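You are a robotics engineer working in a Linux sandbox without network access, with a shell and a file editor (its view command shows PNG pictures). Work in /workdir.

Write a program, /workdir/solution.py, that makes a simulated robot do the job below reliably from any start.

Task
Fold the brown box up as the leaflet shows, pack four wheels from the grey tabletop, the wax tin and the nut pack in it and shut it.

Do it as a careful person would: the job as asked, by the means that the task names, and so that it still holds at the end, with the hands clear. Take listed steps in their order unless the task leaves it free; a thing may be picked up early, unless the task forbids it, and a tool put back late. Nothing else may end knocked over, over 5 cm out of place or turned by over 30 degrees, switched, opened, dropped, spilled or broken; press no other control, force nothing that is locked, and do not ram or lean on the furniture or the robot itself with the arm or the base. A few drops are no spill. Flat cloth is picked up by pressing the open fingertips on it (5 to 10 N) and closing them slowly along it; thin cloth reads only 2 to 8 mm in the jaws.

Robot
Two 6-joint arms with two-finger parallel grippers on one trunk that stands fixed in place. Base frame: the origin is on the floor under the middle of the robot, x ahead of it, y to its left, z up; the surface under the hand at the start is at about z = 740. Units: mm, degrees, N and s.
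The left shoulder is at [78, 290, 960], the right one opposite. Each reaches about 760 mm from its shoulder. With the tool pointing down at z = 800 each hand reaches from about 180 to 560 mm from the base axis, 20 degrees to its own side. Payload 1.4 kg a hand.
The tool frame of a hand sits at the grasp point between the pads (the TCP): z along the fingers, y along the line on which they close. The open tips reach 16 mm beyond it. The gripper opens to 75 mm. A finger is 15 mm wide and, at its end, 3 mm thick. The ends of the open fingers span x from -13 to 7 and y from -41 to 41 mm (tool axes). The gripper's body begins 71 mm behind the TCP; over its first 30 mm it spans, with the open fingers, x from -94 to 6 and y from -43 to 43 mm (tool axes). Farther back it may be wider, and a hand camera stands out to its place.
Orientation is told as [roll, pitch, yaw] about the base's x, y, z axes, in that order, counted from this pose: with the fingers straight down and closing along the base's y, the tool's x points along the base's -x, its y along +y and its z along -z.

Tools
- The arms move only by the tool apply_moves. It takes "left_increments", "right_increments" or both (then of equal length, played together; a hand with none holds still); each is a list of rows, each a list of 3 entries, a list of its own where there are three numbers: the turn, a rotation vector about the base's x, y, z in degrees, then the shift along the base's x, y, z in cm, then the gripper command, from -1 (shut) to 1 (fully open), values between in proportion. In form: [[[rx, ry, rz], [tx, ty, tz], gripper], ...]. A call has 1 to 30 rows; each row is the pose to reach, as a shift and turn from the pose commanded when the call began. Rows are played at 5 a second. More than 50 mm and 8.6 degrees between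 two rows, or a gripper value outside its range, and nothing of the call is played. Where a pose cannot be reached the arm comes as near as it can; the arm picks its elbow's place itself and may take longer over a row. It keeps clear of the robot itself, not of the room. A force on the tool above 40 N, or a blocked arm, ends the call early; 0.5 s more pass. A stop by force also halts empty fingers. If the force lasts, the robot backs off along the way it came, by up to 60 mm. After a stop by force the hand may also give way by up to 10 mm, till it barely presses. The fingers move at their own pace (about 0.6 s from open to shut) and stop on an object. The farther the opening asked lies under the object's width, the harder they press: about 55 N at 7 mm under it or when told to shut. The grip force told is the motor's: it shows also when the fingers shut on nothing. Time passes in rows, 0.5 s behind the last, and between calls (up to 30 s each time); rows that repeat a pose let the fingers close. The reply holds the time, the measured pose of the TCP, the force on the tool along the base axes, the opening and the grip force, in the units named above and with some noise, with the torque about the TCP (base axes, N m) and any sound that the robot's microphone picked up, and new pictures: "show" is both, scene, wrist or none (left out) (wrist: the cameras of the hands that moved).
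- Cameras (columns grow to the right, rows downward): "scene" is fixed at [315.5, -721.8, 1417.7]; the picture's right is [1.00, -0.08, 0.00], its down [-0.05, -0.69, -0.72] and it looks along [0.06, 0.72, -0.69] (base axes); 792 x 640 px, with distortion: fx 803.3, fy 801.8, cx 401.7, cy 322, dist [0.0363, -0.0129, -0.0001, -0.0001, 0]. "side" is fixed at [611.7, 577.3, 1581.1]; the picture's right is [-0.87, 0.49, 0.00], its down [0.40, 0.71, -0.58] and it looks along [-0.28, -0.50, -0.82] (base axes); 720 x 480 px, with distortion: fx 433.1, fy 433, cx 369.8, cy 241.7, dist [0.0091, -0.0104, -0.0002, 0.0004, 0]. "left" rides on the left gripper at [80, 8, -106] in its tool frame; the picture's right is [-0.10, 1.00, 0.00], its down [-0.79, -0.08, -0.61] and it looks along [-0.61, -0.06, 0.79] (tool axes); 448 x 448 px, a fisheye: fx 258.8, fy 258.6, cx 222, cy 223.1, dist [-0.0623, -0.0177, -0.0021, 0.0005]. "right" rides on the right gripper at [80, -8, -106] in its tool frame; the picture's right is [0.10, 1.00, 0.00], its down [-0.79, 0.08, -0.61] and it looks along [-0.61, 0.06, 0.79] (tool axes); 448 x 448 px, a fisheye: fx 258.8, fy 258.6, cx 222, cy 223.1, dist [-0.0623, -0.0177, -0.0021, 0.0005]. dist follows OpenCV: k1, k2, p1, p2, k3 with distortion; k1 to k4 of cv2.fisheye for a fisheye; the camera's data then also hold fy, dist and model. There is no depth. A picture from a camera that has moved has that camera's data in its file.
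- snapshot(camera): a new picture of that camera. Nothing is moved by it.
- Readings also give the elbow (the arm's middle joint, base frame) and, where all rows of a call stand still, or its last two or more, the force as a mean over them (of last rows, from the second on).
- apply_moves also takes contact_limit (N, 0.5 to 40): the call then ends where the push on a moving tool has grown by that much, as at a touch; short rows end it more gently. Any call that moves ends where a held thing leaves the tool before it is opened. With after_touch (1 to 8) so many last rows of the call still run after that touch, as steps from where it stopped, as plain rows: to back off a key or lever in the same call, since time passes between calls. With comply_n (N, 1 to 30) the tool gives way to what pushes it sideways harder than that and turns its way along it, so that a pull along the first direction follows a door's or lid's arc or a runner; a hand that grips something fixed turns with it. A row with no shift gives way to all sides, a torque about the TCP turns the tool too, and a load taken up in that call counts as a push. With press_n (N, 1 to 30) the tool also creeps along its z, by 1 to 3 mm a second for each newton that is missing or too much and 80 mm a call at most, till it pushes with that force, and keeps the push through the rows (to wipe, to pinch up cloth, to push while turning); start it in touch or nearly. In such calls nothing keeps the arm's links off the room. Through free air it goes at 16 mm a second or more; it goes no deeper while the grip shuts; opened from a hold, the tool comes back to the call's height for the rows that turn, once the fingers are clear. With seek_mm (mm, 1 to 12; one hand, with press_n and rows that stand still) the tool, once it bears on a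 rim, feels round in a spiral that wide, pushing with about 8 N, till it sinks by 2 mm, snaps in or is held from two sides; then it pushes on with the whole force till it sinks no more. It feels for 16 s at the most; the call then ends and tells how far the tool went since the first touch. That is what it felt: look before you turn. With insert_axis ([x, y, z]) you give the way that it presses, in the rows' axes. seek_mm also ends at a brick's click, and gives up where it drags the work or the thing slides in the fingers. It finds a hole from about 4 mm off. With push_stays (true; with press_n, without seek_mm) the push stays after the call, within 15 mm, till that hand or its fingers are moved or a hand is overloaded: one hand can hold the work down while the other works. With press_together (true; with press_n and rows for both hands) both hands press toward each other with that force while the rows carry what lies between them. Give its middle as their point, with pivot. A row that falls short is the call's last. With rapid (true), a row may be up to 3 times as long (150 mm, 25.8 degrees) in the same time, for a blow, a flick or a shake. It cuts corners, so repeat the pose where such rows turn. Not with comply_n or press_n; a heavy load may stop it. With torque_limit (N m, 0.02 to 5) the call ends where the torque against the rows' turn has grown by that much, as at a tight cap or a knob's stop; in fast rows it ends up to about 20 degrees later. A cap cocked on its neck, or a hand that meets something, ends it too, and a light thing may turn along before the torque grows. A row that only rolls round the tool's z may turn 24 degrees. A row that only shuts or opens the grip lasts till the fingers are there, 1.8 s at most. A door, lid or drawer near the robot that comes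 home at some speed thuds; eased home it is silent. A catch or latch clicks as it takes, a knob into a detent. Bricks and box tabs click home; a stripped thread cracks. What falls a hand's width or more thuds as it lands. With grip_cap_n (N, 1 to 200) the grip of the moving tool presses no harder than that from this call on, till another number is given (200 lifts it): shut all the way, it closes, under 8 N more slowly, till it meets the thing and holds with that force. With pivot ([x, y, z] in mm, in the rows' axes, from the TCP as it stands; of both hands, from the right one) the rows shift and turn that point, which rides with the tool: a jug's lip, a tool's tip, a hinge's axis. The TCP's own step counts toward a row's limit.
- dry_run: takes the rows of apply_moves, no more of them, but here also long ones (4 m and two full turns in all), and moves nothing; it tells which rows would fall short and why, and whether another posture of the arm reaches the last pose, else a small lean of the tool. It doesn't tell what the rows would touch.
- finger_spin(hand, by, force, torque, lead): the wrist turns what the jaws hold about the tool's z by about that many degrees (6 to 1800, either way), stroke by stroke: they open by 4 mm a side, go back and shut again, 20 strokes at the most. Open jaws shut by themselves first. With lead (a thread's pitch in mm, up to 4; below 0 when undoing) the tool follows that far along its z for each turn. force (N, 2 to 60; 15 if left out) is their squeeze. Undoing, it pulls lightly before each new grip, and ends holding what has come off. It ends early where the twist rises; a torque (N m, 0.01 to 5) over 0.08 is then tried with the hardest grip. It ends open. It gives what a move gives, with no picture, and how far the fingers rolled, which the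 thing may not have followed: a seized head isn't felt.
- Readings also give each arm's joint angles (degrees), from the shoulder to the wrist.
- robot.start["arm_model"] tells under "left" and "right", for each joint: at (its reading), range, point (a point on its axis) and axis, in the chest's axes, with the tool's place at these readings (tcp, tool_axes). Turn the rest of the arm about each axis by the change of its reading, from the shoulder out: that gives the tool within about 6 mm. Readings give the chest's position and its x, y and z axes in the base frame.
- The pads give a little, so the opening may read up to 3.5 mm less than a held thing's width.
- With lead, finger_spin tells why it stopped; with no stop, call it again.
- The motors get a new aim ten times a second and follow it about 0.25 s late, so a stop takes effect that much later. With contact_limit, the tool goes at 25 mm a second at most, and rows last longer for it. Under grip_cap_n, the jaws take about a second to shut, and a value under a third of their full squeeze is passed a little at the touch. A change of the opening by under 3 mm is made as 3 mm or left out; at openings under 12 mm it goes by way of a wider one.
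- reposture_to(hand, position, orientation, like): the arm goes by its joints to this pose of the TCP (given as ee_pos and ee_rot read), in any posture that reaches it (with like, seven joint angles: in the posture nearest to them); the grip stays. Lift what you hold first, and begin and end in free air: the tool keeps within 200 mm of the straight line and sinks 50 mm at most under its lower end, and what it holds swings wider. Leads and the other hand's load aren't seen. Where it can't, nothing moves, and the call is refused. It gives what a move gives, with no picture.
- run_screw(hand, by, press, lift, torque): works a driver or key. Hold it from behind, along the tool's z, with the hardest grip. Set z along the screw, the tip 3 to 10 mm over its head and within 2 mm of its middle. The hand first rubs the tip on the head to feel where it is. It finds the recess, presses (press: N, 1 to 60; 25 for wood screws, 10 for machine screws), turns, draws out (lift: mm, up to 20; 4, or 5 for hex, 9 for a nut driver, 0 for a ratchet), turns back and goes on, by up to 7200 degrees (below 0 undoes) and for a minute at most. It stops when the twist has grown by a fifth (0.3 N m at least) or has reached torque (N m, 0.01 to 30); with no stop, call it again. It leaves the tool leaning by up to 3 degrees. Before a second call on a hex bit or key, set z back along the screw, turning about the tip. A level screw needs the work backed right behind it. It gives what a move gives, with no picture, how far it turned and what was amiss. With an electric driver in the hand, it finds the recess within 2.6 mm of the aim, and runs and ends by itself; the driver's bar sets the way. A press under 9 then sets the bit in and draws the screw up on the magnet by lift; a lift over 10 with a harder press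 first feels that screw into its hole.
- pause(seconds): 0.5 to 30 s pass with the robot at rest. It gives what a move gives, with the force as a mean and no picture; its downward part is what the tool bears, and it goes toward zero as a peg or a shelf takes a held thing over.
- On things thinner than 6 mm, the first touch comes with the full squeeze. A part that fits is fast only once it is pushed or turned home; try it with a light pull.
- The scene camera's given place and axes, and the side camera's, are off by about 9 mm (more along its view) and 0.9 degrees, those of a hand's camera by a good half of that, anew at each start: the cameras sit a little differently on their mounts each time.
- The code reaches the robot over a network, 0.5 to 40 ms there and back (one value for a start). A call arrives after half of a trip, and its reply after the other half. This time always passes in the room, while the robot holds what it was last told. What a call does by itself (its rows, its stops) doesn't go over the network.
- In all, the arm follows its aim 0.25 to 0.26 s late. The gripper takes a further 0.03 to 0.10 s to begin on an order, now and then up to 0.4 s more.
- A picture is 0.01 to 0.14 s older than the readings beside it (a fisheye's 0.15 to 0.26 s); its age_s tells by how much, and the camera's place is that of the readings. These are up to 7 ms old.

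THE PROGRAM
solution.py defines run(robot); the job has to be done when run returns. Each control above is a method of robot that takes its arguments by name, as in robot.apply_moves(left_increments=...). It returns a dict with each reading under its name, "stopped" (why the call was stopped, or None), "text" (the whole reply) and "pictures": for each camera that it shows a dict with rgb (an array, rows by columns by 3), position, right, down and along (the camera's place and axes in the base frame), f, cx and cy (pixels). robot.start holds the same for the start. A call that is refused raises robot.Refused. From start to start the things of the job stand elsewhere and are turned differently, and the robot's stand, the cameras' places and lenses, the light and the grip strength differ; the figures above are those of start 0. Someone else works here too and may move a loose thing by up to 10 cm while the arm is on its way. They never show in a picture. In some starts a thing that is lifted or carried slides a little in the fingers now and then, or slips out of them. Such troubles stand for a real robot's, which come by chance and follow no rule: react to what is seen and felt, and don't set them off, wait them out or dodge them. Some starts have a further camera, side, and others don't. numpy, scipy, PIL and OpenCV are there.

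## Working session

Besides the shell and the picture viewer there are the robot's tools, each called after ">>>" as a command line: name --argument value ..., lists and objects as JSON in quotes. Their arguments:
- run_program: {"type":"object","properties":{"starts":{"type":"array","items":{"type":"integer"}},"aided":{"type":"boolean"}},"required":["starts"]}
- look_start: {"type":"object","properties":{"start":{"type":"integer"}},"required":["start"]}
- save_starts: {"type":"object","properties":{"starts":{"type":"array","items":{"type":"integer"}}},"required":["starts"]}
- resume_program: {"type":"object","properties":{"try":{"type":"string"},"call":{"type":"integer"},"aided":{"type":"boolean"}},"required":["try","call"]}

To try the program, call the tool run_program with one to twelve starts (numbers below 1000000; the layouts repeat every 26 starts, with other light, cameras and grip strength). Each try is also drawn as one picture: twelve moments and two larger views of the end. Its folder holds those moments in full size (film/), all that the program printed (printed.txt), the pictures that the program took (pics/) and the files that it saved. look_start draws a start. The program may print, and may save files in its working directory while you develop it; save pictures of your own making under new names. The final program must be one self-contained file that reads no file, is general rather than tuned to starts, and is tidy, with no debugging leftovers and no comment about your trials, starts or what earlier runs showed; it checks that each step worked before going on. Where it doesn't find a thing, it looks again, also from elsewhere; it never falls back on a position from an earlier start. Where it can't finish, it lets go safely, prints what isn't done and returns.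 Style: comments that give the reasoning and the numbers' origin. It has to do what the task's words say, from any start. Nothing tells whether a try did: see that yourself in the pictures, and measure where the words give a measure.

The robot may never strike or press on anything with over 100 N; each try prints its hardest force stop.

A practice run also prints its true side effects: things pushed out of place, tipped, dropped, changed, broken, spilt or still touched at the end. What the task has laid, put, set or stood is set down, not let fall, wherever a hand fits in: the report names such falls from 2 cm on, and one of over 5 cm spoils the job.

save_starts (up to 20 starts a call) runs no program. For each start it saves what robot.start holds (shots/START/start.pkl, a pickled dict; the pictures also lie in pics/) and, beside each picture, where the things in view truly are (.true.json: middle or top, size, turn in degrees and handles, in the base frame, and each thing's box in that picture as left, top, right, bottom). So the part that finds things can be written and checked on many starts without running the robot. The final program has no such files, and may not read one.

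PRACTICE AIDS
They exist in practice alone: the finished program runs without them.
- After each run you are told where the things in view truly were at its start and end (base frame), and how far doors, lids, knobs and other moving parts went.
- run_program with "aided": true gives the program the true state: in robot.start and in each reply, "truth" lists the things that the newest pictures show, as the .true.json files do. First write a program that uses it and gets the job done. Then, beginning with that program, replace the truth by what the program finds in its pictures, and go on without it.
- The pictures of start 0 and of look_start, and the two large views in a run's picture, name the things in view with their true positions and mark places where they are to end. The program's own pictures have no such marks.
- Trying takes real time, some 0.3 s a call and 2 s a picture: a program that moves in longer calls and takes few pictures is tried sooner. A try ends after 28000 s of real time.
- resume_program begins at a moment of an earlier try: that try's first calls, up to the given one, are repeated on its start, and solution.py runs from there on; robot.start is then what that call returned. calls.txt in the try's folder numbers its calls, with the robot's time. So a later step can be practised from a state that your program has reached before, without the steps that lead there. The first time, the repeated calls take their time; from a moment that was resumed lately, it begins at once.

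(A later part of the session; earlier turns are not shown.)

View /workdir/dev/l3.png

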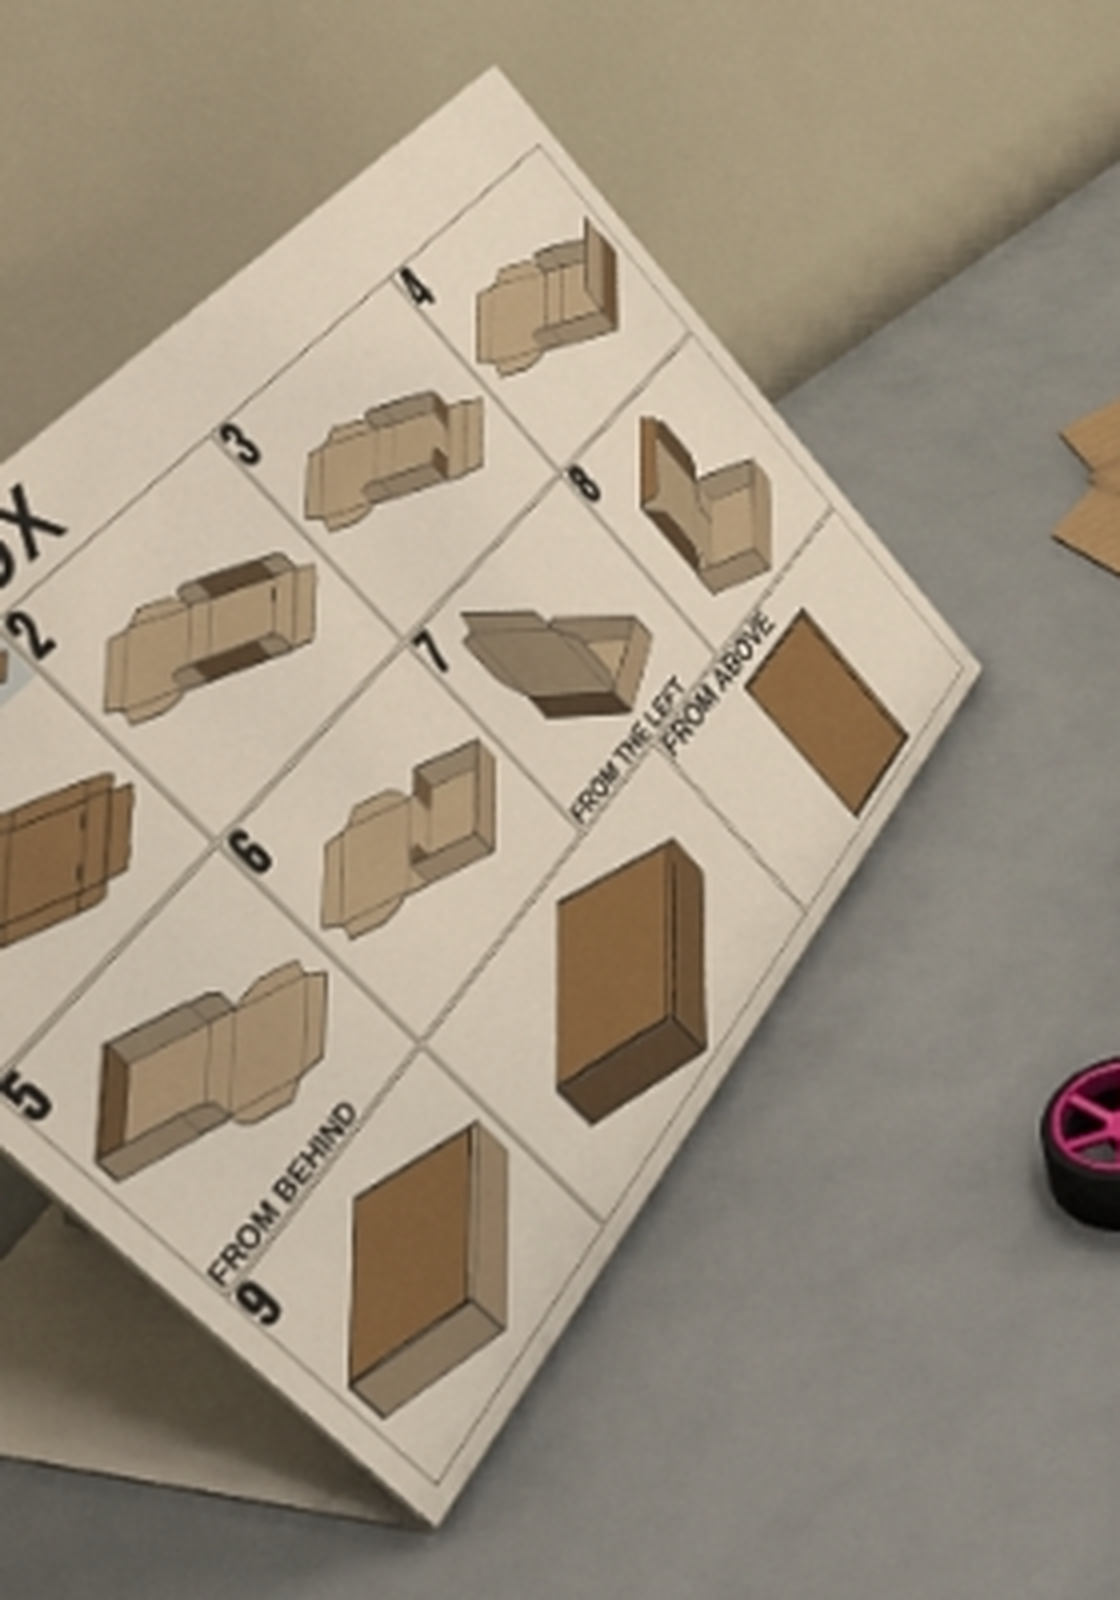

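```bash
cd /workdir; cat > dev/lib0.py <<'E'
import numpy as np, cv2, json, pickle, time
from scipy.spatial.transform import Rotation as Rot
from PIL import Image
np.set_printoptions(precision=1, suppress=True, linewidth=200)
R0 = np.diag([-1.0, 1.0, -1.0])
def rpy2R(r): return Rot.from_euler('xyz', r, degrees=True).as_matrix() @ R0
def R2rpy(R): return Rot.from_matrix(R @ R0.T).as_euler('xyz', degrees=True)
def rv(v): return Rot.from_rotvec(np.radians(v)).as_matrix()
def vr(R): return np.degrees(Rot.from_matrix(R).as_rotvec())
A = np.array
class Bot:
    def __init__(s, robot):
        s.r = robot; s.last = robot.start
        s.cp = {h: s.pos(h) for h in ('left', 'right')}
        s.cR = {h: s.rot(h) for h in ('left', 'right')}
        s.g = {h: s.last[h + '_opening'] / 37.5 - 1 for h in ('left', 'right')}
    def pos(s, h): return A(s.last[h + '_ee_pos'], float)
    def rot(s, h): return rpy2R(s.last[h + '_ee_rot'])
    def F(s, h): return A(s.last[h + '_ft_force'], float)
    def go(s, h, p=None, R=None, g=None, v=30, w=7, hold=0, show='none', **kw):
        p = s.cp[h] if p is None else A(p, float)
        R = s.cR[h] if R is None else R
        g = s.g[h] if g is None else g
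        d = p - s.cp[h]; t = vr(R @ s.cR[h].T)
        n = int(max(1, np.ceil(np.linalg.norm(d) / v), np.ceil(np.linalg.norm(t) / w)))
        assert n + hold <= 30, n
        rows = [[list(t * min(1, (i + 1) / n)), list(d / 10 * min(1, (i + 1) / n)), float(np.clip(g,-1,1))] for i in range(n + hold)]
        s.last = s.r.apply_moves(**{h + '_increments': rows}, show=show, **kw)
        s.cp[h] = p; s.cR[h] = R; s.g[h] = g
        if s.last['stopped']:
            print('STOP', s.last['stopped'])
            s.cp[h] = s.pos(h); s.cR[h] = s.rot(h)
        return s.last
    def rep(s, h, tag=''):
        print(tag, h, 't', s.last['time'], 'cmd', s.cp[h], 'err', s.pos(h) - s.cp[h], 'rerr', vr(s.rot(h) @ s.cR[h].T), 'F', s.F(h), 'open', s.last[h + '_opening'], 'q', A(s.last[h+'_joint angles']))
E
cat > dev/e1.py <<'E'
def run(robot):
    b = Bot(robot)
    print([k for k in dir(robot) if not k.startswith('_')])
    for t in robot.start.get('truth', []): print(t)
    b.go('right', [300, -300, 950]); b.rep('right')
    print(b.last['text']); print(b.last.keys())
    b.go('left', [430, 330, 960], rpy2R([0, -15, 0]), show='both'); b.rep('left')
    print(b.last['text'])
    for t in b.last.get('truth', []): print(t)
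    b.go('left', [450, 260, 900], rpy2R([0, -20, 0]), show='wrist'); b.rep('left')
    b.go('left', [450, 400, 900], rpy2R([0, -20, 0]), show='wrist'); b.rep('left')
    b.go('left', [300, 300, 950], rpy2R([0, 0, 0])); b.rep('left')
    for x in (330, 450, 560):
        b.go('right', [x, -48, 850], rpy2R([0, 15, 0]), show='both'); b.rep('right')
        for t in b.last.get('truth', []):
            if 'lid' in t['name'] or 'flap' in t['name']: print(t)
    b.go('right', [330, -400, 1050], rpy2R([0, 0, 0]), g=-1, hold=3, show='both'); b.rep('right')
    b.go('right', [330, -400, 1050], rpy2R([0, 0, 90]), g=-1, hold=3, show='both'); b.rep('right')
E
cat dev/lib0.py dev/e1.py > solution.py
```

```text
(no output)
```

>>> run_program --starts '[0]' --aided true

```text
start 0: the program ran to its end; ended at 19 s after 10 calls; force stops 0; side effects: none; picture: runs/003_start0/film.png
truly, at the start (base frame, mm): brown box middle [312.0, -48.0, 741.0], turned -90.0 degrees; wheel middle [309.0, 181.0, 754.0], turned -95.0 degrees; brown box inside top [314.0, -48.0, 743.0], turned -90.0 degrees; wheel middle [390.0, 189.0, 754.0], turned -74.0 degrees; wheel middle [267.0, 294.0, 754.0], turned -56.0 degrees; wheel middle [378.0, 307.0, 754.0], turned -37.0 degrees; wax tin middle [334.0, -263.0, 753.0], turned 174.0 degrees; nut pack middle [447.0, -338.0, 751.0], turned -146.0 degrees; brown box back wall middle [419.0, -48.0, 741.0], turned to -0.0 degrees (shut 90.0, open 0.0); brown box right side middle [312.0, -184.0, 741.0], turned to 0.0 degrees (shut 90.0, open 0.0); brown box front wall middle [206.0, -47.0, 741.0], turned to -0.0 degrees (shut 90.0, open 0.0); brown box right back ear middle [418.0, -184.0, 741.0], turned to 0.0 degrees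 (shut 90.0, open 0.0); brown box wall top middle [178.0, -47.0, 741.0], turned to -0.0 degrees (shut 90.0, open 0.0); brown box right front ear middle [205.0, -183.0, 741.0], turned to -0.0 degrees (shut 90.0, open 0.0); brown box left side middle [313.0, 89.0, 741.0], turned to 0.0 degrees (shut 90.0, open 0.0); brown box inner wall middle [151.0, -47.0, 741.0], turned to -0.0 degrees (shut 90.0, open 0.0)
truly, at the end (base frame, mm): brown box middle [312.0, -48.0, 741.0], turned -90.0 degrees; wheel middle [309.0, 181.0, 754.0], turned -95.0 degrees; brown box inside top [314.0, -48.0, 743.0], turned -90.0 degrees; wheel middle [390.0, 189.0, 754.0], turned -74.0 degrees; wheel middle [267.0, 294.0, 754.0], turned -56.0 degrees; wheel middle [378.0, 307.0, 754.0], turned -37.0 degrees; wax tin middle [334.0, -263.0, 753.0], turned 174.0 degrees; nut pack middle [447.0, -338.0, 751.0], turned -146.0 degrees; brown box left side middle [313.0, 89.0, 741.0], turned to 0.0 degrees (shut 90.0, open 0.0); brown box left front ear middle [205.0, 89.0, 741.0], turned to -0.0 degrees (shut 90.0, open 0.0); brown box left back ear middle [418.0, 88.0, 741.0], turned to 0.0 degrees (shut 90.0, open 0.0); brown box right front ear middle [205.0, -183.0, 741.0], turned to -0.0 degrees (shut 90.0, open 0.0); brown box right side middle [312.0, -184.0, 741.0], turned to 0.0 degrees (shut 90.0, open 0.0); leaflet middle [641.0, 344.0, 873.0], turned -75.0 degrees; brown box left lid wing middle [523.0, 78.0, 741.0], turned to 0.0 degrees (shut 90.0, open 0.0); brown box right back ear middle [418.0, -184.0, 741.0], turned to 0.0 degrees (shut 90.0, open 0.0)
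truly, parts that move: brown box back wall turns from 90 (shut) to 0 (open) degrees: -0 at the start, -0 to -0 on the way, -0 at the end; brown box right side turns from 90 (shut) to 0 (open) degrees: 0 at the start, 0 to 0 on the way, 0 at the end; brown box front wall turns from 90 (shut) to 0 (open) degrees: -0 at the start, -0 to -0 on the way, -0 at the end; brown box right back ear turns from 90 (shut) to 0 (open) degrees: 0 at the start, 0 to 0 on the way, 0 at the end; brown box wall top turns from 90 (shut) to 0 (open) degrees: -0 at the start, -0 to -0 on the way, -0 at the end; brown box right front ear turns from 90 (shut) to 0 (open) degrees: -0 at the start, -0 to -0 on the way, -0 at the end; brown box left side turns from 90 (shut) to 0 (open) degrees: 0 at the start, 0 to 0 on the way, 0 at the end; brown box inner wall turns from 90 (shut) to 0 (open) degrees: -0 at the start, -0 to -0 on the way, -0 at the end
vot': [313.0, 64.0, 741.0], 'now': 0.0, 'shut_open': [90.0, 0.0]}
 left t 5.6 cmd [450. 260. 900.] err [ 0.9 -0.3  5.3] rerr [-0.3 -0.5 -0.3] F [0.9 0.1 1.8] open 74.9 q [ 6.  19.   0.  99.4 41.2 91.7  5.4]
 left t 7.1 cmd [450. 400. 900.] err [-1.4  0.8  1.1] rerr [ 0.5 -0.1  0.2] F [-3.4 -0.3 -1.2] open 74.9 q [-14.9  21.5   0.   96.8  42.1  85.4 -14. ]
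 left t 9.2 cmd [300. 300. 950.] err [ 2.3  0.1 -0.5] rerr [-0.3  0.1 -0.3] F [3.8 1.  1.4] open 74.9 q [ -0.2   3.6   0.  107.9  68.6  89.7  -0.4]
 right t 11.8 cmd [330. -48. 850.] err [ 0.6 -2.7  1.3] rerr [ 0.1 -1.1  0.3] F [-5.2 -3.4  0.2] open 74.9 q [35.2 44.8  0.  75.8 70.9 82.  34.2]
 right t 12.9 cmd [450. -48. 850.] err [-51.1   1.4   3.2] rerr [ 0.6 -0.5 -0.5] F [-0.1  0.6  0.3] open 74.9 q [30.7 63.2  0.  41.4 87.6 82.1 30.2]
{'name': 'brown box lid', 'centre': [520.0, -48.0, 741.0], 'moves': 'turns', 'axis': [0.0, -1.0, 0.0], 'pivot': [443.0, -48.0, 741.0], 'now': 0.0, 'shut_open': [90.0, 0.0]}
{'name': 'brown box left lid wing', 'centre': [523.0, 78.0, 741.0], 'handles': [[534.0, 92.0, 741.0]], 'moves': 'turns', 'axis': [1.0, 0.0, 0.0], 'pivot': [520.0, 59.0, 741.0], 'now': 0.0, 'shut_open': [90.0, 0.0]}
{'name': 'brown box right lid wing', 'centre': [523.0, -174.0, 741.0], 'handles': [[534.0, -188.0, 741.0]], 'moves': 'turns', 'axis': [-1.0, 0.0, 0.0], 'pivot': [520.0, -155.0, 741.0], 'now': 0.0, 'shut_open': [90.0, 0.0]}
 right t 13.6 cmd [560. -48. 850.] err [-159.8    2.1    1.8] rerr [ 0.5 -0.4 -0.4] F [-4.8 -2.8 -0.9] open 74.9 q [30.7 64.1  0.  40.  88.2 82.1 30.2]
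{'name': 'brown box lid', 'centre': [520.0, -48.0, 741.0], 'moves': 'turns', 'axis': [0.0, -1.0, 0.0], 'pivot': [443.0, -48.0, 741.0], 'now': 0.0, 'shut_open': [90.0, 0.0]}
{'name': 'brown box left lid wing', 'centre': [523.0, 78.0, 741.0], 'handles': [[534.0, 92.0, 741.0]], 'moves': 'turns', 'axis': [1.0, 0.0, 0.0], 'pivot': [520.0, 59.0, 741.0], 'now': 0.0, 'shut_open': [90.0, 0.0]}
{'name': 'brown box right lid wing', 'centre': [523.0, -174.0, 741.0], 'handles': [[534.0, -188.0, 741.0]], 'moves': 'turns', 'axis': [-1.0, 0.0, 0.0], 'pivot': [520.0, -155.0, 741.0], 'now': 0.0, 'shut_open': [90.0, 0.0]}
 right t 17.2 cmd [ 330. -400. 1050.] err [-129.3   45.2  -32.5] rerr [ 0.5  1.8 -0.3] F [-0.2  0.4 -1.7] open 0.0 q [-16.6 -15.    0.  109.3  87.5  90.  -16.3]
 right t 18.7 cmd [ 330. -400. 1050.] err [-127.4   41.6  -32. ] rerr [ -0.8   0.7 -59.6] F [ 1.5 -0.3  0.2] open 0.0 q [-10.9 -17.7   0.  110.9  87.6  90.5 -41.3]
```

```bash
cd /workdir; ls runs/003_start0 runs/003_start0/*/; cat runs/003_start0/calls.txt; cut -c1-260 runs/003_start0/printed.txt | grep -v "^{" | head -70
```

```text
runs/003_start0:
calls.txt
film
film.png
pics
printed.txt
solution.py

runs/003_start0/film/:
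00_0s.png
01_4s.png
02_4s.png
03_12s.png
04_13s.png
05_13s.png
06_14s.png
07_14s.png
08_17s.png
09_19s.png
10_19s.png
11_19s.png

runs/003_start0/pics/:
000_left.json
000_left.png
000_right.json
000_right.png
000_scene.json
000_scene.png
000_side.json
000_side.png
002_left.json
002_left.png
002_scene.json
002_scene.png
003_left.json
003_left.png
004_left.json
004_left.png
006_right.json
006_right.png
006_scene.json
006_scene.png
007_right.json
007_right.png
007_scene.json
007_scene.png
008_right.json
008_right.png
008_scene.json
008_scene.png
009_right.json
009_right.png
009_scene.json
009_scene.png
010_right.json
010_right.png
010_scene.json
010_scene.png
1 2.2 s apply_moves
2 4.3 s apply_moves
3 5.6 s apply_moves
4 7.1 s apply_moves
5 9.2 s apply_moves
6 11.8 s apply_moves
7 12.9 s apply_moves
8 13.6 s apply_moves
9 17.2 s apply_moves
10 18.7 s apply_moves
['Refused', 'start']
 right t 2.2 cmd [ 300. -300.  950.] err [ 1.3 -0.6 -0.8] rerr [-0.3  0.4 -0.2] F [3.4 0.4 1.1] open 74.9 q [ -0.2   3.8   0.  107.8  69.   89.8  -0.2]
time: 2.2
left_ee_pos: [301.2, 142.4, 1009.5]
left_ee_rot: [-0.6, 0.1, -0.1]
left_ft_force: [-0.6, -0.2, -0.8]
left_wrist_torque: [0.03, 0.0, 0.0]
left_opening: 74.9
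left_grip_force: 0.1
left_joint angles: [28.7, 12.0, 0.0, 84.6, 83.3, 89.5, 28.6]
left_elbow: [126.2, 263.9, 1217.9]
right_ee_pos: [301.3, -300.6, 949.2]
right_ee_rot: [0.2, 0.5, 0.0]
right_ft_force: [3.4, 0.4, 1.1]
right_wrist_torque: [-0.05, 0.01, -0.04]
right_opening: 74.9
right_grip_force: 0.0
right_joint angles: [-0.2, 3.8, 0.0, 107.8, 69.0, 89.8, -0.2]
right_elbow: [97.0, -300.0, 1222.8]
right joints allow a turn about the tool's z of: [120.0, -120.0]
chest position: [-0.1, -0.0, 960.1]
chest axes: [[1.0, 0.0, 0.0], [0.0, 1.0, 0.0], [0.0, 0.0, 1.0]]
dict_keys(['stopped', 'text', 'time', 'left_ee_pos', 'left_ee_rot', 'left_ft_force', 'left_wrist_torque', 'left_opening', 'left_grip_force', 'left_joint angles', 'left_elbow', 'right_ee_pos', 'right_ee_rot', 'right_ft_force', 'right_wrist_torque', 'right_openi
 left t 4.3 cmd [430. 330. 960.] err [-4.   0.2  0. ] rerr [0.3 0.4 0.2] F [-4.1 -1.2 -2.3] open 74.9 q [-4.5 17.   0.  88.7 59.7 89.2 -4.3]
time: 4.3
left_ee_pos: [426.0, 330.2, 960.0]
left_ee_rot: [0.3, -14.6, 0.1]
left_ft_force: [-4.1, -1.2, -2.3]
left_wrist_torque: [0.01, 0.0, 0.07]
left_opening: 74.9
left_grip_force: 0.0
left_joint angles: [-4.5, 17.0, 0.0, 88.7, 59.7, 89.2, -4.3]
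left_elbow: [157.0, 307.9, 1212.0]
right_ee_pos: [301.2, -300.8, 949.1]
right_ee_rot: [0.1, 0.5, 0.0]
right_ft_force: [2.8, 0.2, -0.2]
right_wrist_torque: [-0.03, -0.02, -0.03]
right_opening: 74.9
right_grip_force: 0.1
right_joint angles: [-0.2, 3.8, 0.0, 107.8, 68.9, 89.9, -0.2]
right_elbow: [97.0, -300.0, 1222.8]
left joints allow a turn about the tool's z of: [110.0, -120.0]
chest position: [-0.1, -0.0, 960.1]
chest axes: [[1.0, 0.0, 0.0], [0.0, 1.0, 0.0], [0.0, 0.0, 1.0]]
 left t 5.6 cmd [450. 260. 900.] err [ 0.9 -0.3  5.3] rerr [-0.3 -0.5 -0.3] F [0.9 0.1 1.8] open 74.9 q [ 6.  19.   0.  99.4 41.2 91.7  5.4]
 left t 7.1 cmd [450. 400. 900.] err [-1.4  0.8  1.1] rerr [ 0.5 -0.1  0.2] F [-3.4 -0.3 -1.2] open 74.9 q [-14.9  21.5   0.   96.8  42.1  85.4 -14. ]
 left t 9.2 cmd [300. 300. 950.] err [ 2.3  0.1 -0.5] rerr [-0.3  0.1 -0.3] F [3.8 1.  1.4] open 74.9 q [ -0.2   3.6   0.  107.9  68.6  89.7  -0.4]
 right t 11.8 cmd [330. -48. 850.] err [ 0.6 -2.7  1.3] rerr [ 0.1 -1.1  0.3] F [-5.2 -3.4  0.2] open 74.9 q [35.2 44.8  0.  75.8 70.9 82.  34.2]
 right t 12.9 cmd [450. -48. 850.] err [-51.1   1.4   3.2] rerr [ 0.6 -0.5 -0.5] F [-0.1  0.6  0.3] open 74.9 q [30.7 63.2  0.  41.4 87.6 82.1 30.2]
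 right t 13.6 cmd [560. -48. 850.] err [-159.8    2.1    1.8] rerr [ 0.5 -0.4 -0.4] F [-4.8 -2.8 -0.9] open 74.9 q [30.7 64.1  0.  40.  88.2 82.1 30.2]
 right t 17.2 cmd [ 330. -400. 1050.] err [-129.3   45.2  -32.5] rerr [ 0.5  1.8 -0.3] F [-0.2  0.4 -1.7] open 0.0 q [-16.6 -15.    0.  109.3  87.5  90.  -16.3]
 right t 18.7 cmd [ 330. -400. 1050.] err [-127.4   41.6  -32. ] rerr [ -0.8   0.7 -59.6] F [ 1.5 -0.3  0.2] open 0.0 q [-10.9 -17.7   0.  110.9  87.6  90.5 -41.3]
```

```bash
cd /workdir; cat > dev/cam.py <<'E'
import numpy as np, cv2, json
from PIL import Image
def load(path):
    c=json.load(open(path+'.json')); c['rgb']=np.array(Image.open(path+'.png').convert('RGB')); return c
def project(c,P):
    P=np.asarray(P,float); M=np.array([c['right'],c['down'],c['along']],float)
    Q=(P-np.array(c['position']))@M.T
    k=c['dist']
    if c['model']=='fisheye':
        r=np.hypot(Q[...,0],Q[...,1])+1e-9; th=np.arctan2(r,Q[...,2]); t2=th*th
        d=th*(1+t2*(k[0]+t2*(k[1]+t2*(k[2]+t2*k[3]))))
        d=np.where(th<1.45,d,9)
        x=Q[...,0]/r*d; y=Q[...,1]/r*d
    else:
        x=Q[...,0]/Q[...,2]; y=Q[...,1]/Q[...,2]; r2=x*x+y*y
        s=1+k[0]*r2+k[1]*r2**2+k[4]*r2**3
        x,y=x*s+2*k[2]*x*y+k[3]*(r2+2*x*x), y*s+k[2]*(r2+2*y*y)+2*k[3]*x*y
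    return np.stack([c['f']*x+c['cx'],c['fy']*y+c['cy']],-1)
def rect(c,o,u,v,ur,vr,s=1.0):
    U,V=np.meshgrid(np.arange(ur[0],ur[1],1/s),np.arange(vr[0],vr[1],1/s))
    P=np.array(o,float)+U[...,None]*np.array(u,float)+V[...,None]*np.array(v,float)
    m=project(c,P).astype(np.float32)
    return cv2.remap(c['rgb'],m[...,0],m[...,1],cv2.INTER_CUBIC)
E
python3 -c "
import sys; sys.path.insert(0,'dev')
from cam import *
y=np.radians(-75); u=np.array([np.cos(y),np.sin(y),0]); n=np.array([-u[1],u[0],0])
up=np.array([n[0]*0.5,n[1]*0.5,0.866])
ims=[]
for k in ('002','003'):
    c=load('runs/003_start0/pics/%s_left'%k)
    ims.append(rect(c,np.array([641,344,873])-n*20,u,-up,(-240,240),(-170,170),2))
Image.fromarray(np.hstack(ims)).save('dev/v.png')
"; grep -h "^{" runs/003_start0/printed.txt | grep -v "wheel\|side\|ear'" | sort | uniq | cut -c1-250
```

```text
{'name': 'brown box back wall', 'centre': [419.0, -48.0, 741.0], 'moves': 'turns', 'axis': [0.0, -1.0, 0.0], 'pivot': [394.0, -48.0, 741.0], 'now': -0.0, 'shut_open': [90.0, 0.0]}
{'name': 'brown box front wall', 'centre': [206.0, -47.0, 741.0], 'moves': 'turns', 'axis': [0.0, 1.0, 0.0], 'pivot': [231.0, -47.0, 741.0], 'now': -0.0, 'shut_open': [90.0, 0.0]}
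{'name': 'brown box inner wall', 'centre': [151.0, -47.0, 741.0], 'handles': [[135.0, -47.0, 741.0]], 'moves': 'turns', 'axis': [0.0, 1.0, 0.0], 'pivot': [175.0, -47.0, 741.0], 'now': -0.0, 'shut_open': [90.0, 0.0]}
{'name': 'brown box left lid wing', 'centre': [523.0, 78.0, 741.0], 'handles': [[534.0, 92.0, 741.0]], 'moves': 'turns', 'axis': [1.0, 0.0, 0.0], 'pivot': [520.0, 59.0, 741.0], 'now': 0.0, 'shut_open': [90.0, 0.0]}
{'name': 'brown box lid', 'centre': [520.0, -48.0, 741.0], 'moves': 'turns', 'axis': [0.0, -1.0, 0.0], 'pivot': [443.0, -48.0, 741.0], 'now': 0.0, 'shut_open': [90.0, 0.0]}
{'name': 'brown box right lid wing', 'centre': [523.0, -174.0, 741.0], 'handles': [[534.0, -188.0, 741.0]], 'moves': 'turns', 'axis': [-1.0, 0.0, 0.0], 'pivot': [520.0, -155.0, 741.0], 'now': 0.0, 'shut_open': [90.0, 0.0]}
{'name': 'brown box wall top', 'centre': [178.0, -47.0, 741.0], 'moves': 'turns', 'axis': [0.0, 1.0, 0.0], 'pivot': [182.0, -47.0, 741.0], 'now': -0.0, 'shut_open': [90.0, 0.0]}
{'name': 'brown box', 'centre': [312.0, -48.0, 741.0], 'size': [223.0, 163.0, 3.0], 'yaw': -90.0, 'tilt': 0, 'foot_top_z': [740.0, 743.0]}
{'name': 'leaflet', 'centre': [641.0, 344.0, 873.0], 'size': [420.0, 193.0, 265.0], 'yaw': -75.0, 'tilt': 0, 'foot_top_z': [740.0, 1005.0]}
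{'name': 'nut pack', 'centre': [447.0, -338.0, 751.0], 'size': [52.0, 36.0, 22.0], 'yaw': -146.0, 'tilt': 0, 'foot_top_z': [740.0, 762.0]}
{'name': 'wax tin', 'centre': [334.0, -263.0, 753.0], 'size': [45.0, 45.0, 26.0], 'yaw': 174.0, 'tilt': 0, 'foot_top_z': [740.0, 766.0]}
```

View /workdir/dev/v.png

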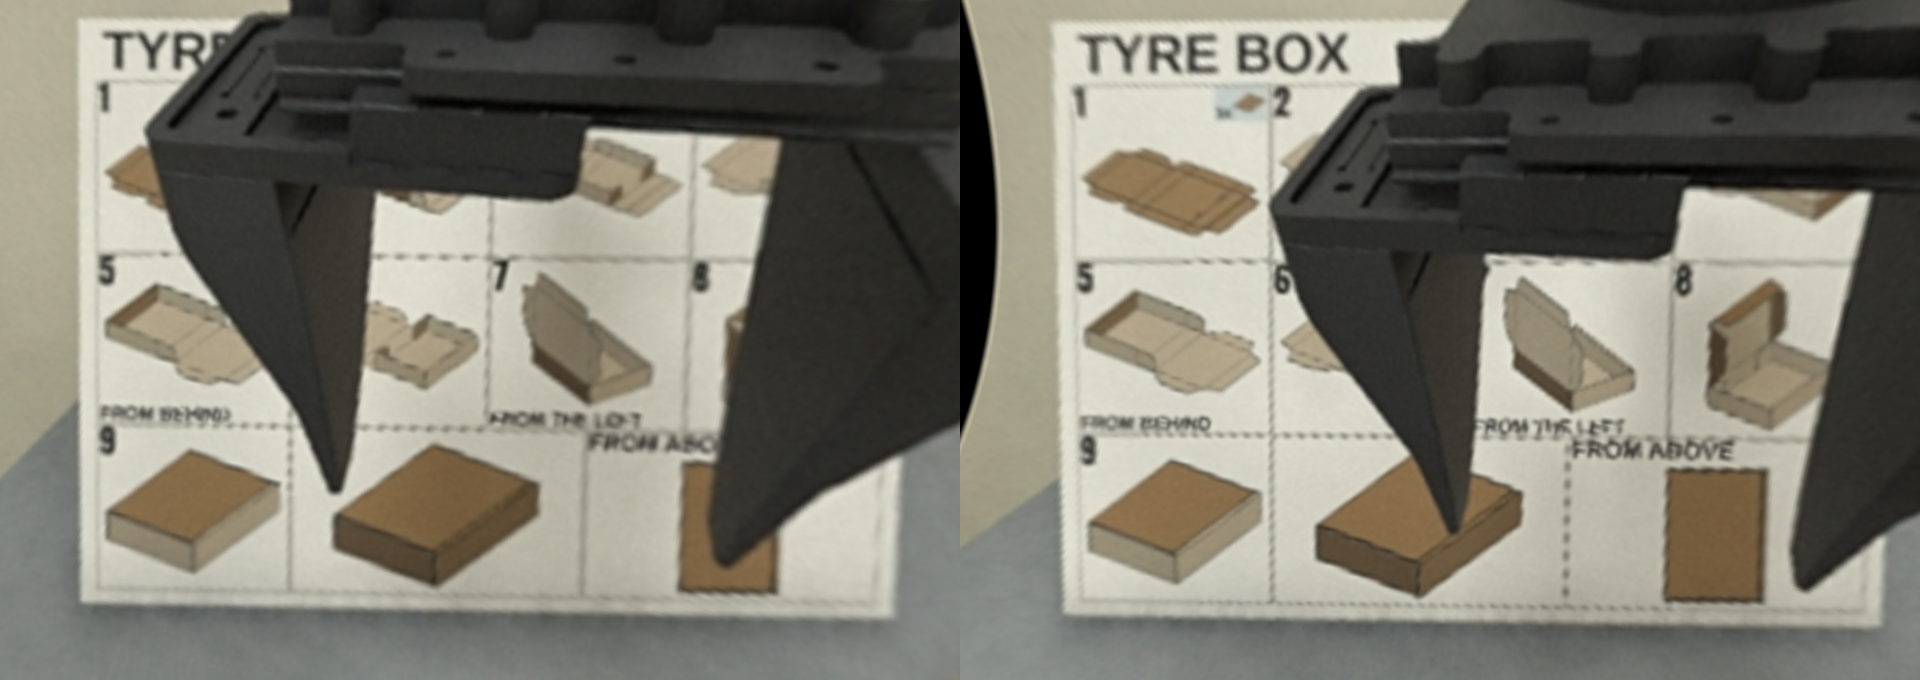

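```bash
cd /workdir; python3 -c "
import sys; sys.path.insert(0,'dev')
from cam import *
c=load('runs/003_start0/pics/002_scene')
a=rect(c,[312,-48,743],[1,0,0],[0,-1,0],(-220,380),(-190,190),3)
for x in range(-200,380,50):
    cv2.line(a,((x+220)*3,0),((x+220)*3,25),(255,255,0),1); cv2.putText(a,str(x),((x+220)*3,40),0,0.6,(255,255,0),1)
for y in range(-150,190,50):
    cv2.line(a,(0,(y+190)*3),(25,(y+190)*3),(255,255,0),1); cv2.putText(a,str(-y),(28,(y+190)*3),0,0.6,(255,255,0),1)
Image.fromarray(a).save('dev/v.png')
W=Image.new('RGB',(448*3,448))
for i,k in enumerate(['006','007','009']): W.paste(Image.open('runs/003_start0/pics/%s_right.png'%k),(448*i,0))
W.save('dev/v2.png')
"
```

```text
(no output)
```

View /workdir/dev/v.png

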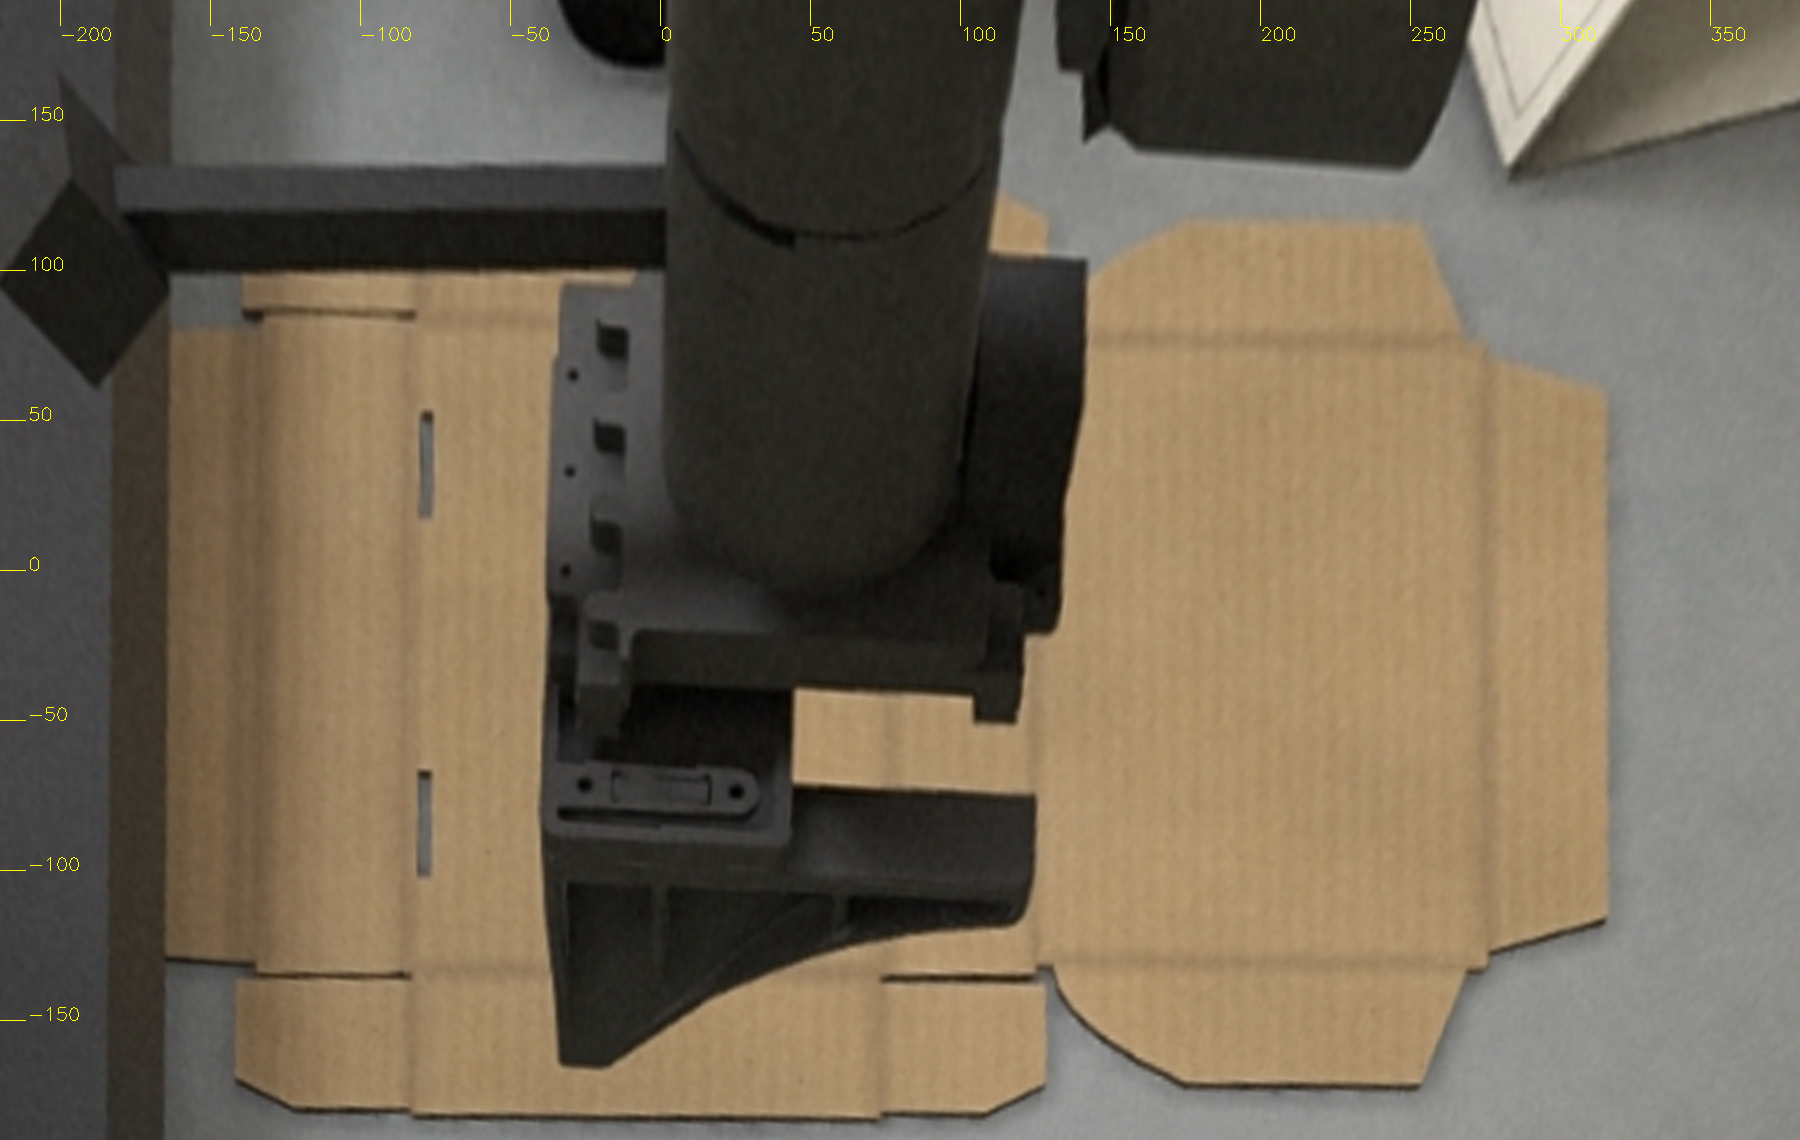

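View /workdir/dev/v2.png

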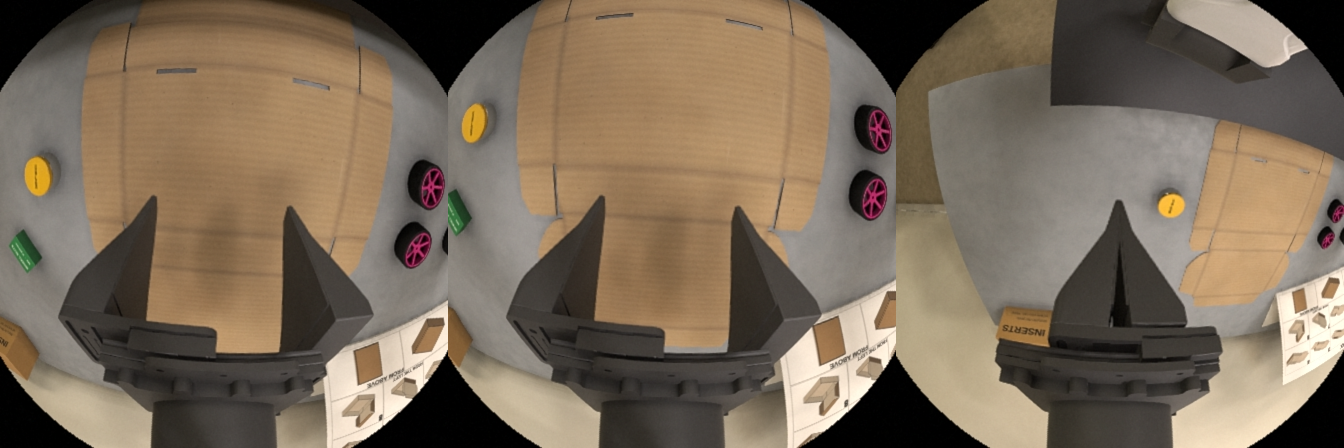

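```bash
cd /workdir; pip list 2>/dev/null | head -40; which gcc g++ cc; cat > dev/kin.py <<'E'
import pickle, numpy as np
from scipy.spatial.transform import Rotation as Rot
np.set_printoptions(precision=2, suppress=True, linewidth=200)
for s in (0,5,12):
  st=pickle.load(open(f'shots/{s}/start.pkl','rb'))
  for h in ('left','right'):
    m=st['arm_model'][h]
    P=np.array(m['point']);Ax=np.array(m['axis']);q=np.array(m['at'])
    # move to the zero configuration
    pts=[];axs=[];R=np.eye(3);t=np.zeros(3)
    q0=np.array([0,0,0,90,90,90,0.])
    for i in range(7):
        p=R@P[i]+t;a=R@Ax[i];pts.append(p);axs.append(a)
        if i==2: continue
        Ri=Rot.from_rotvec(a/np.linalg.norm(a)*np.radians(q0[i]-q[i])).as_matrix()
        R=Ri@R;t=Ri@(t-p)+p
    print(s,h);print(np.hstack([pts,axs]));print(R@np.array(m['tcp'])+t,(R@np.array(m['tool_axes']).T).T.ravel())
E
python3 dev/kin.py | head -42
```

```text
0 left
[[ 60.   300.   -40.9    0.     0.    -1.  ]
 [ 79.96 299.98  -0.     0.     1.     0.  ]
 [ 79.96 299.98  -0.     0.     0.     0.  ]
 [ 79.99 299.93 263.97   0.     1.    -0.  ]
 [324.95 299.99 324.     0.     1.    -0.  ]
 [364.5  300.   249.98   1.    -0.    -0.  ]
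 [325.02 299.97 214.7    0.    -0.     1.  ]]
[281.03 300.04  83.72] [-1.  0.  0.  0.  1.  0. -0.  0. -1.]
0 right
[[  60.   -300.    -40.9     0.      0.      1.  ]
 [  79.98 -300.      0.      0.      1.      0.  ]
 [  79.98 -300.     -0.      0.      0.      0.  ]
 [  79.99 -300.01  263.99    0.      1.      0.  ]
 [ 325.01 -299.99  324.01    0.      1.     -0.  ]
 [ 364.52 -300.01  249.94   -1.     -0.      0.  ]
 [ 325.   -300.    214.71   -0.     -0.     -1.  ]]
[ 281.   -299.99   83.74] [-1.  0.  0.  0.  1. -0. -0. -0. -1.]
5 left
[[ 60.   300.   -40.9    0.     0.    -1.  ]
 [ 79.98 299.96  -0.    -0.     1.     0.  ]
 [ 79.98 299.96  -0.     0.     0.     0.  ]
 [ 79.95 300.   263.98  -0.     1.     0.  ]
 [325.   300.04 323.97  -0.     1.     0.  ]
 [364.55 300.02 250.06   1.     0.     0.  ]
 [324.97 299.96 214.67  -0.     0.     1.  ]]
[281.05 299.98  83.74] [-1. -0. -0.  0.  1. -0.  0. -0. -1.]
5 right
[[  60.   -300.    -40.9     0.      0.      1.  ]
 [  80.02 -300.01    0.      0.      1.      0.  ]
 [  80.02 -300.01    0.      0.      0.      0.  ]
 [  79.95 -299.95  264.01    0.      1.     -0.  ]
 [ 324.97 -300.01  324.      0.      1.     -0.  ]
 [ 364.56 -300.05  250.03   -1.      0.      0.  ]
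 [ 325.02 -299.99  214.69   -0.      0.     -1.  ]]
[ 280.99 -299.95   83.7 ] [-1.  0.  0.  0.  1.  0. -0.  0. -1.]
12 left
[[ 60.   300.   -40.9    0.     0.    -1.  ]
 [ 80.02 299.98   0.    -0.     1.     0.  ]
 [ 80.02 299.98   0.     0.     0.     0.  ]
 [ 80.07 299.99 264.    -0.     1.    -0.  ]
 [325.01 299.96 323.93  -0.     1.     0.  ]which: no gcc in (/usr/local/sbin:/usr/local/bin:/usr/sbin:/usr/bin:/sbin:/bin)
which: no g++ in (/usr/local/sbin:/usr/local/bin:/usr/sbin:/usr/bin:/sbin:/bin)
which: no cc in (/usr/local/sbin:/usr/local/bin:/usr/sbin:/usr/bin:/sbin:/bin)
```

```bash
cd /workdir; cat >> dev/lib0.py <<'E'
LIM = A([[-148, 173], [-88, 118], [2, 175], [-88, 88], [2, 178], [-118, 118]], float)
def ik(h, p, R):
    sg = 1 if h == 'left' else -1
    W = A(p, float) - R @ A([44, 0, 166.3]) - A([60, 300 * sg, 960])
    az = np.arctan2(W[1], W[0]); er = A([np.cos(az), np.sin(az), 0]); et = A([-er[1], er[0], 0]); ez = A([0, 0, 1.])
    z = R[:, 2]
    side = np.arcsin(np.clip(z @ et, -1, 1)); pitch = np.arctan2(-z @ ez, z @ er)
    d = np.cos(pitch) * er - np.sin(pitch) * ez
    J5 = W - 74 * d
    r, hh = J5 @ er - 20, J5[2]
    L1, L2, off = 264., np.hypot(245, 60), np.arctan2(60, 245)
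    D = np.hypot(r, hh)
    if D > L1 + L2: return None
    a = np.arctan2(hh, r) + np.arccos((L1 * L1 + D * D - L2 * L2) / (2 * L1 * D))
    f = np.arctan2(hh - L1 * np.sin(a), r - L1 * np.cos(a)) - off
    q2 = 90 - np.degrees(a); q4 = 90 - np.degrees(f) - q2; q5 = np.degrees(pitch + f)
    x0 = np.cross(et, d)
    roll = np.degrees(np.arctan2(np.cross(x0, R[:, 0]) @ z, x0 @ R[:, 0]))
    return A([-sg * np.degrees(az), q2, q4, q5, 90 + sg * np.degrees(side), -sg * roll])
def margin(h, p, R):
    q = ik(h, p, R)
    return -99 if q is None else min((q - LIM[:, 0]).min(), (LIM[:, 1] - q).min())
def frame(z, x):
    z = A(z, float) / np.linalg.norm(z); x = A(x, float); x = x - z * (x @ z); x /= np.linalg.norm(x)
    return np.stack([x, np.cross(z, x), z], 1)
E
python3 -c "
import sys; sys.path.insert(0,'dev')
from lib0 import *
print(ik('left',[301.2, 142.4, 1009.5],rpy2R([-0.5, 0.1, -0.1])),[28.7, 12.0, 0.0, 84.6, 83.3, 89.5, 28.6])
print(ik('right',[323.8, -76.3, 952.8],rpy2R([0.5, 0.1, 0.2])),[35.8, 24.0, 0.0, 81.7, 74.1, 89.5, 35.7])
print(ik('right',[330.6,-50.7,851.3],rpy2R([0.1, 13.9, 0.3])),[35.2, 44.8,  0. , 75.8, 70.9, 82.,  34.2])
print(ik('left',[448.6,400.8,901.1],rpy2R([0.5, -20.1, 0.2])),[-14.9,  21.5,   0.,   96.8,  42.1,  85.4, -14. ])
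for x in ([0,.69,.72],[0,-.72,.69],[0,.72,-.69]): print(ik('right',[480,-380,1090],frame([1,0,0],x)))
"
cat > dev/e1.py <<'E'
def run(robot):
    b = Bot(robot)
    b.go('left', [300, 450, 1000]); b.rep('left')
    b.go('right', [350, -400, 950], show='scene'); b.rep('right')
    b.go('right', [560, -400, 1110], frame([1,0,0],[0,.69,.72]), hold=2, show='scene'); b.rep('right')
    b.go('right', [560, -400, 1110], frame([1,0,0],[0,-.72,.69]), hold=2, show='scene'); b.rep('right')
    b.go('right', g=-1, hold=4, show='both'); b.rep('right')
E
cat dev/lib0.py dev/e1.py > solution.py
```

```text
[28.7 12.  84.6 83.3 89.5 28.6] [28.7, 12.0, 0.0, 84.6, 83.3, 89.5, 28.6]
[35.8 24.1 81.5 74.2 89.5 35.6] [35.8, 24.0, 0.0, 81.7, 74.1, 89.5, 35.7]
[35.2 44.7 75.9 70.8 82.  34.1] [35.2, 44.8, 0.0, 75.8, 70.9, 82.0, 34.2]
[-14.9  21.5  96.8  42.   85.5 -13.8] [-14.9, 21.5, 0.0, 96.8, 42.1, 85.4, -14.0]
[-23.5  -1.6 146.4 -54.8  66.5 136.2]
[ -10.8   -6.2  150.2  -54.    79.2 -133.8]
[-23.8 -10.6 137.5 -36.9  66.2  46.2]
```

>>> run_program --starts '[0]'

```text
start 0: the program ran to its end; ended at 13 s after 5 calls; force stops 0; side effects: none; picture: runs/004_start0/film.png
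truly, at the start (base frame, mm): brown box middle [312.0, -48.0, 741.0], turned -90.0 degrees; wheel middle [309.0, 181.0, 754.0], turned -95.0 degrees; brown box inside top [314.0, -48.0, 743.0], turned -90.0 degrees; wheel middle [390.0, 189.0, 754.0], turned -74.0 degrees; wheel middle [267.0, 294.0, 754.0], turned -56.0 degrees; wheel middle [378.0, 307.0, 754.0], turned -37.0 degrees; wax tin middle [334.0, -263.0, 753.0], turned 174.0 degrees; nut pack middle [447.0, -338.0, 751.0], turned -146.0 degrees; brown box back wall middle [419.0, -48.0, 741.0], turned to -0.0 degrees (shut 90.0, open 0.0); brown box right side middle [312.0, -184.0, 741.0], turned to 0.0 degrees (shut 90.0, open 0.0); brown box front wall middle [206.0, -47.0, 741.0], turned to -0.0 degrees (shut 90.0, open 0.0); brown box right back ear middle [418.0, -184.0, 741.0], turned to 0.0 degrees (shut 90.0, open 0.0); brown box wall top middle [178.0, -47.0, 741.0], turned to -0.0 degrees (shut 90.0, open 0.0); brown box right front ear middle [205.0, -183.0, 741.0], turned to -0.0 degrees (shut 90.0, open 0.0); brown box left side middle [313.0, 89.0, 741.0], turned to 0.0 degrees (shut 90.0, open 0.0); brown box inner wall middle [151.0, -47.0, 741.0], turned to -0.0 degrees (shut 90.0, open 0.0)
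truly, at the end (base frame, mm): brown box middle [312.0, -48.0, 741.0], turned -90.0 degrees; wheel middle [309.0, 181.0, 754.0], turned -95.0 degrees; brown box inside top [314.0, -48.0, 743.0], turned -90.0 degrees; wheel middle [390.0, 189.0, 754.0], turned -74.0 degrees; wheel middle [267.0, 294.0, 754.0], turned -56.0 degrees; wheel middle [378.0, 307.0, 754.0], turned -37.0 degrees; wax tin middle [334.0, -263.0, 753.0], turned 174.0 degrees; nut pack middle [447.0, -338.0, 751.0], turned -146.0 degrees; insert carton middle [740.0, -570.0, 795.0], turned -85.0 degrees; leaflet middle [641.0, 344.0, 873.0], turned -75.0 degrees; brown box right lid wing middle [523.0, -174.0, 741.0], turned to 0.0 degrees (shut 90.0, open 0.0); brown box right back ear middle [418.0, -184.0, 741.0], turned to 0.0 degrees (shut 90.0, open 0.0); brown box left side middle [313.0, 89.0, 741.0], turned to 0.0 degrees (shut 90.0, open 0.0)
truly, parts that move: brown box back wall turns from 90 (shut) to 0 (open) degrees: -0 at the start, -0 to -0 on the way, -0 at the end; brown box right side turns from 90 (shut) to 0 (open) degrees: 0 at the start, 0 to 0 on the way, 0 at the end; brown box front wall turns from 90 (shut) to 0 (open) degrees: -0 at the start, -0 to -0 on the way, -0 at the end; brown box right back ear turns from 90 (shut) to 0 (open) degrees: 0 at the start, 0 to 0 on the way, 0 at the end; brown box wall top turns from 90 (shut) to 0 (open) degrees: -0 at the start, -0 to -0 on the way, -0 at the end; brown box right front ear turns from 90 (shut) to 0 (open) degrees: -0 at the start, -0 to -0 on the way, -0 at the end; brown box left side turns from 90 (shut) to 0 (open) degrees: 0 at the start, 0 to 0 on the way, 0 at the end; brown box inner wall turns from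 90 (shut) to 0 (open) degrees: -0 at the start, -0 to -0 on the way, -0 at the end
 left t 2.8 cmd [ 300.  450. 1000.] err [-3.1  0.4  1.1] rerr [0.7 0.2 0.2] F [-5.  -2.7 -3.8] open 74.9 q [-28.   10.5   0.   88.3  81.3  90.3 -27.9]
 right t 5.5 cmd [ 350. -400.  950.] err [-1.6  0.1  0.6] rerr [-0.5 -0.2 -0.2] F [-3.5  0.6 -1.6] open 74.9 q [-16.7  16.6   0.   92.2  71.1  90.  -16.7]
 right t 10.0 cmd [ 560. -400. 1110.] err [-23.2  -3.5 -22. ] rerr [-13.7   6.2  12.2] F [ 2.5 -1.8  0.3] open 74.9 q [-28.4  10.7   0.  121.7 -32.7  50.5 117. ]
 right t 10.7 cmd [ 560. -400. 1110.] err [-23.2  -3.4 -22. ] rerr [-103.2   -5.    15. ] F [ 2.5 -2.1  0.2] open 74.9 q [-28.4  10.7   0.  121.7 -32.7  50.5 117. ]
 right t 12.7 cmd [ 560. -400. 1110.] err [-23.5  -3.6 -21.2] rerr [-103.3   -5.1   14.8] F [ 2.1 -0.2  0.1] open 0.0 q [-28.5  10.6   0.  121.8 -32.8  50.5 117. ]
```

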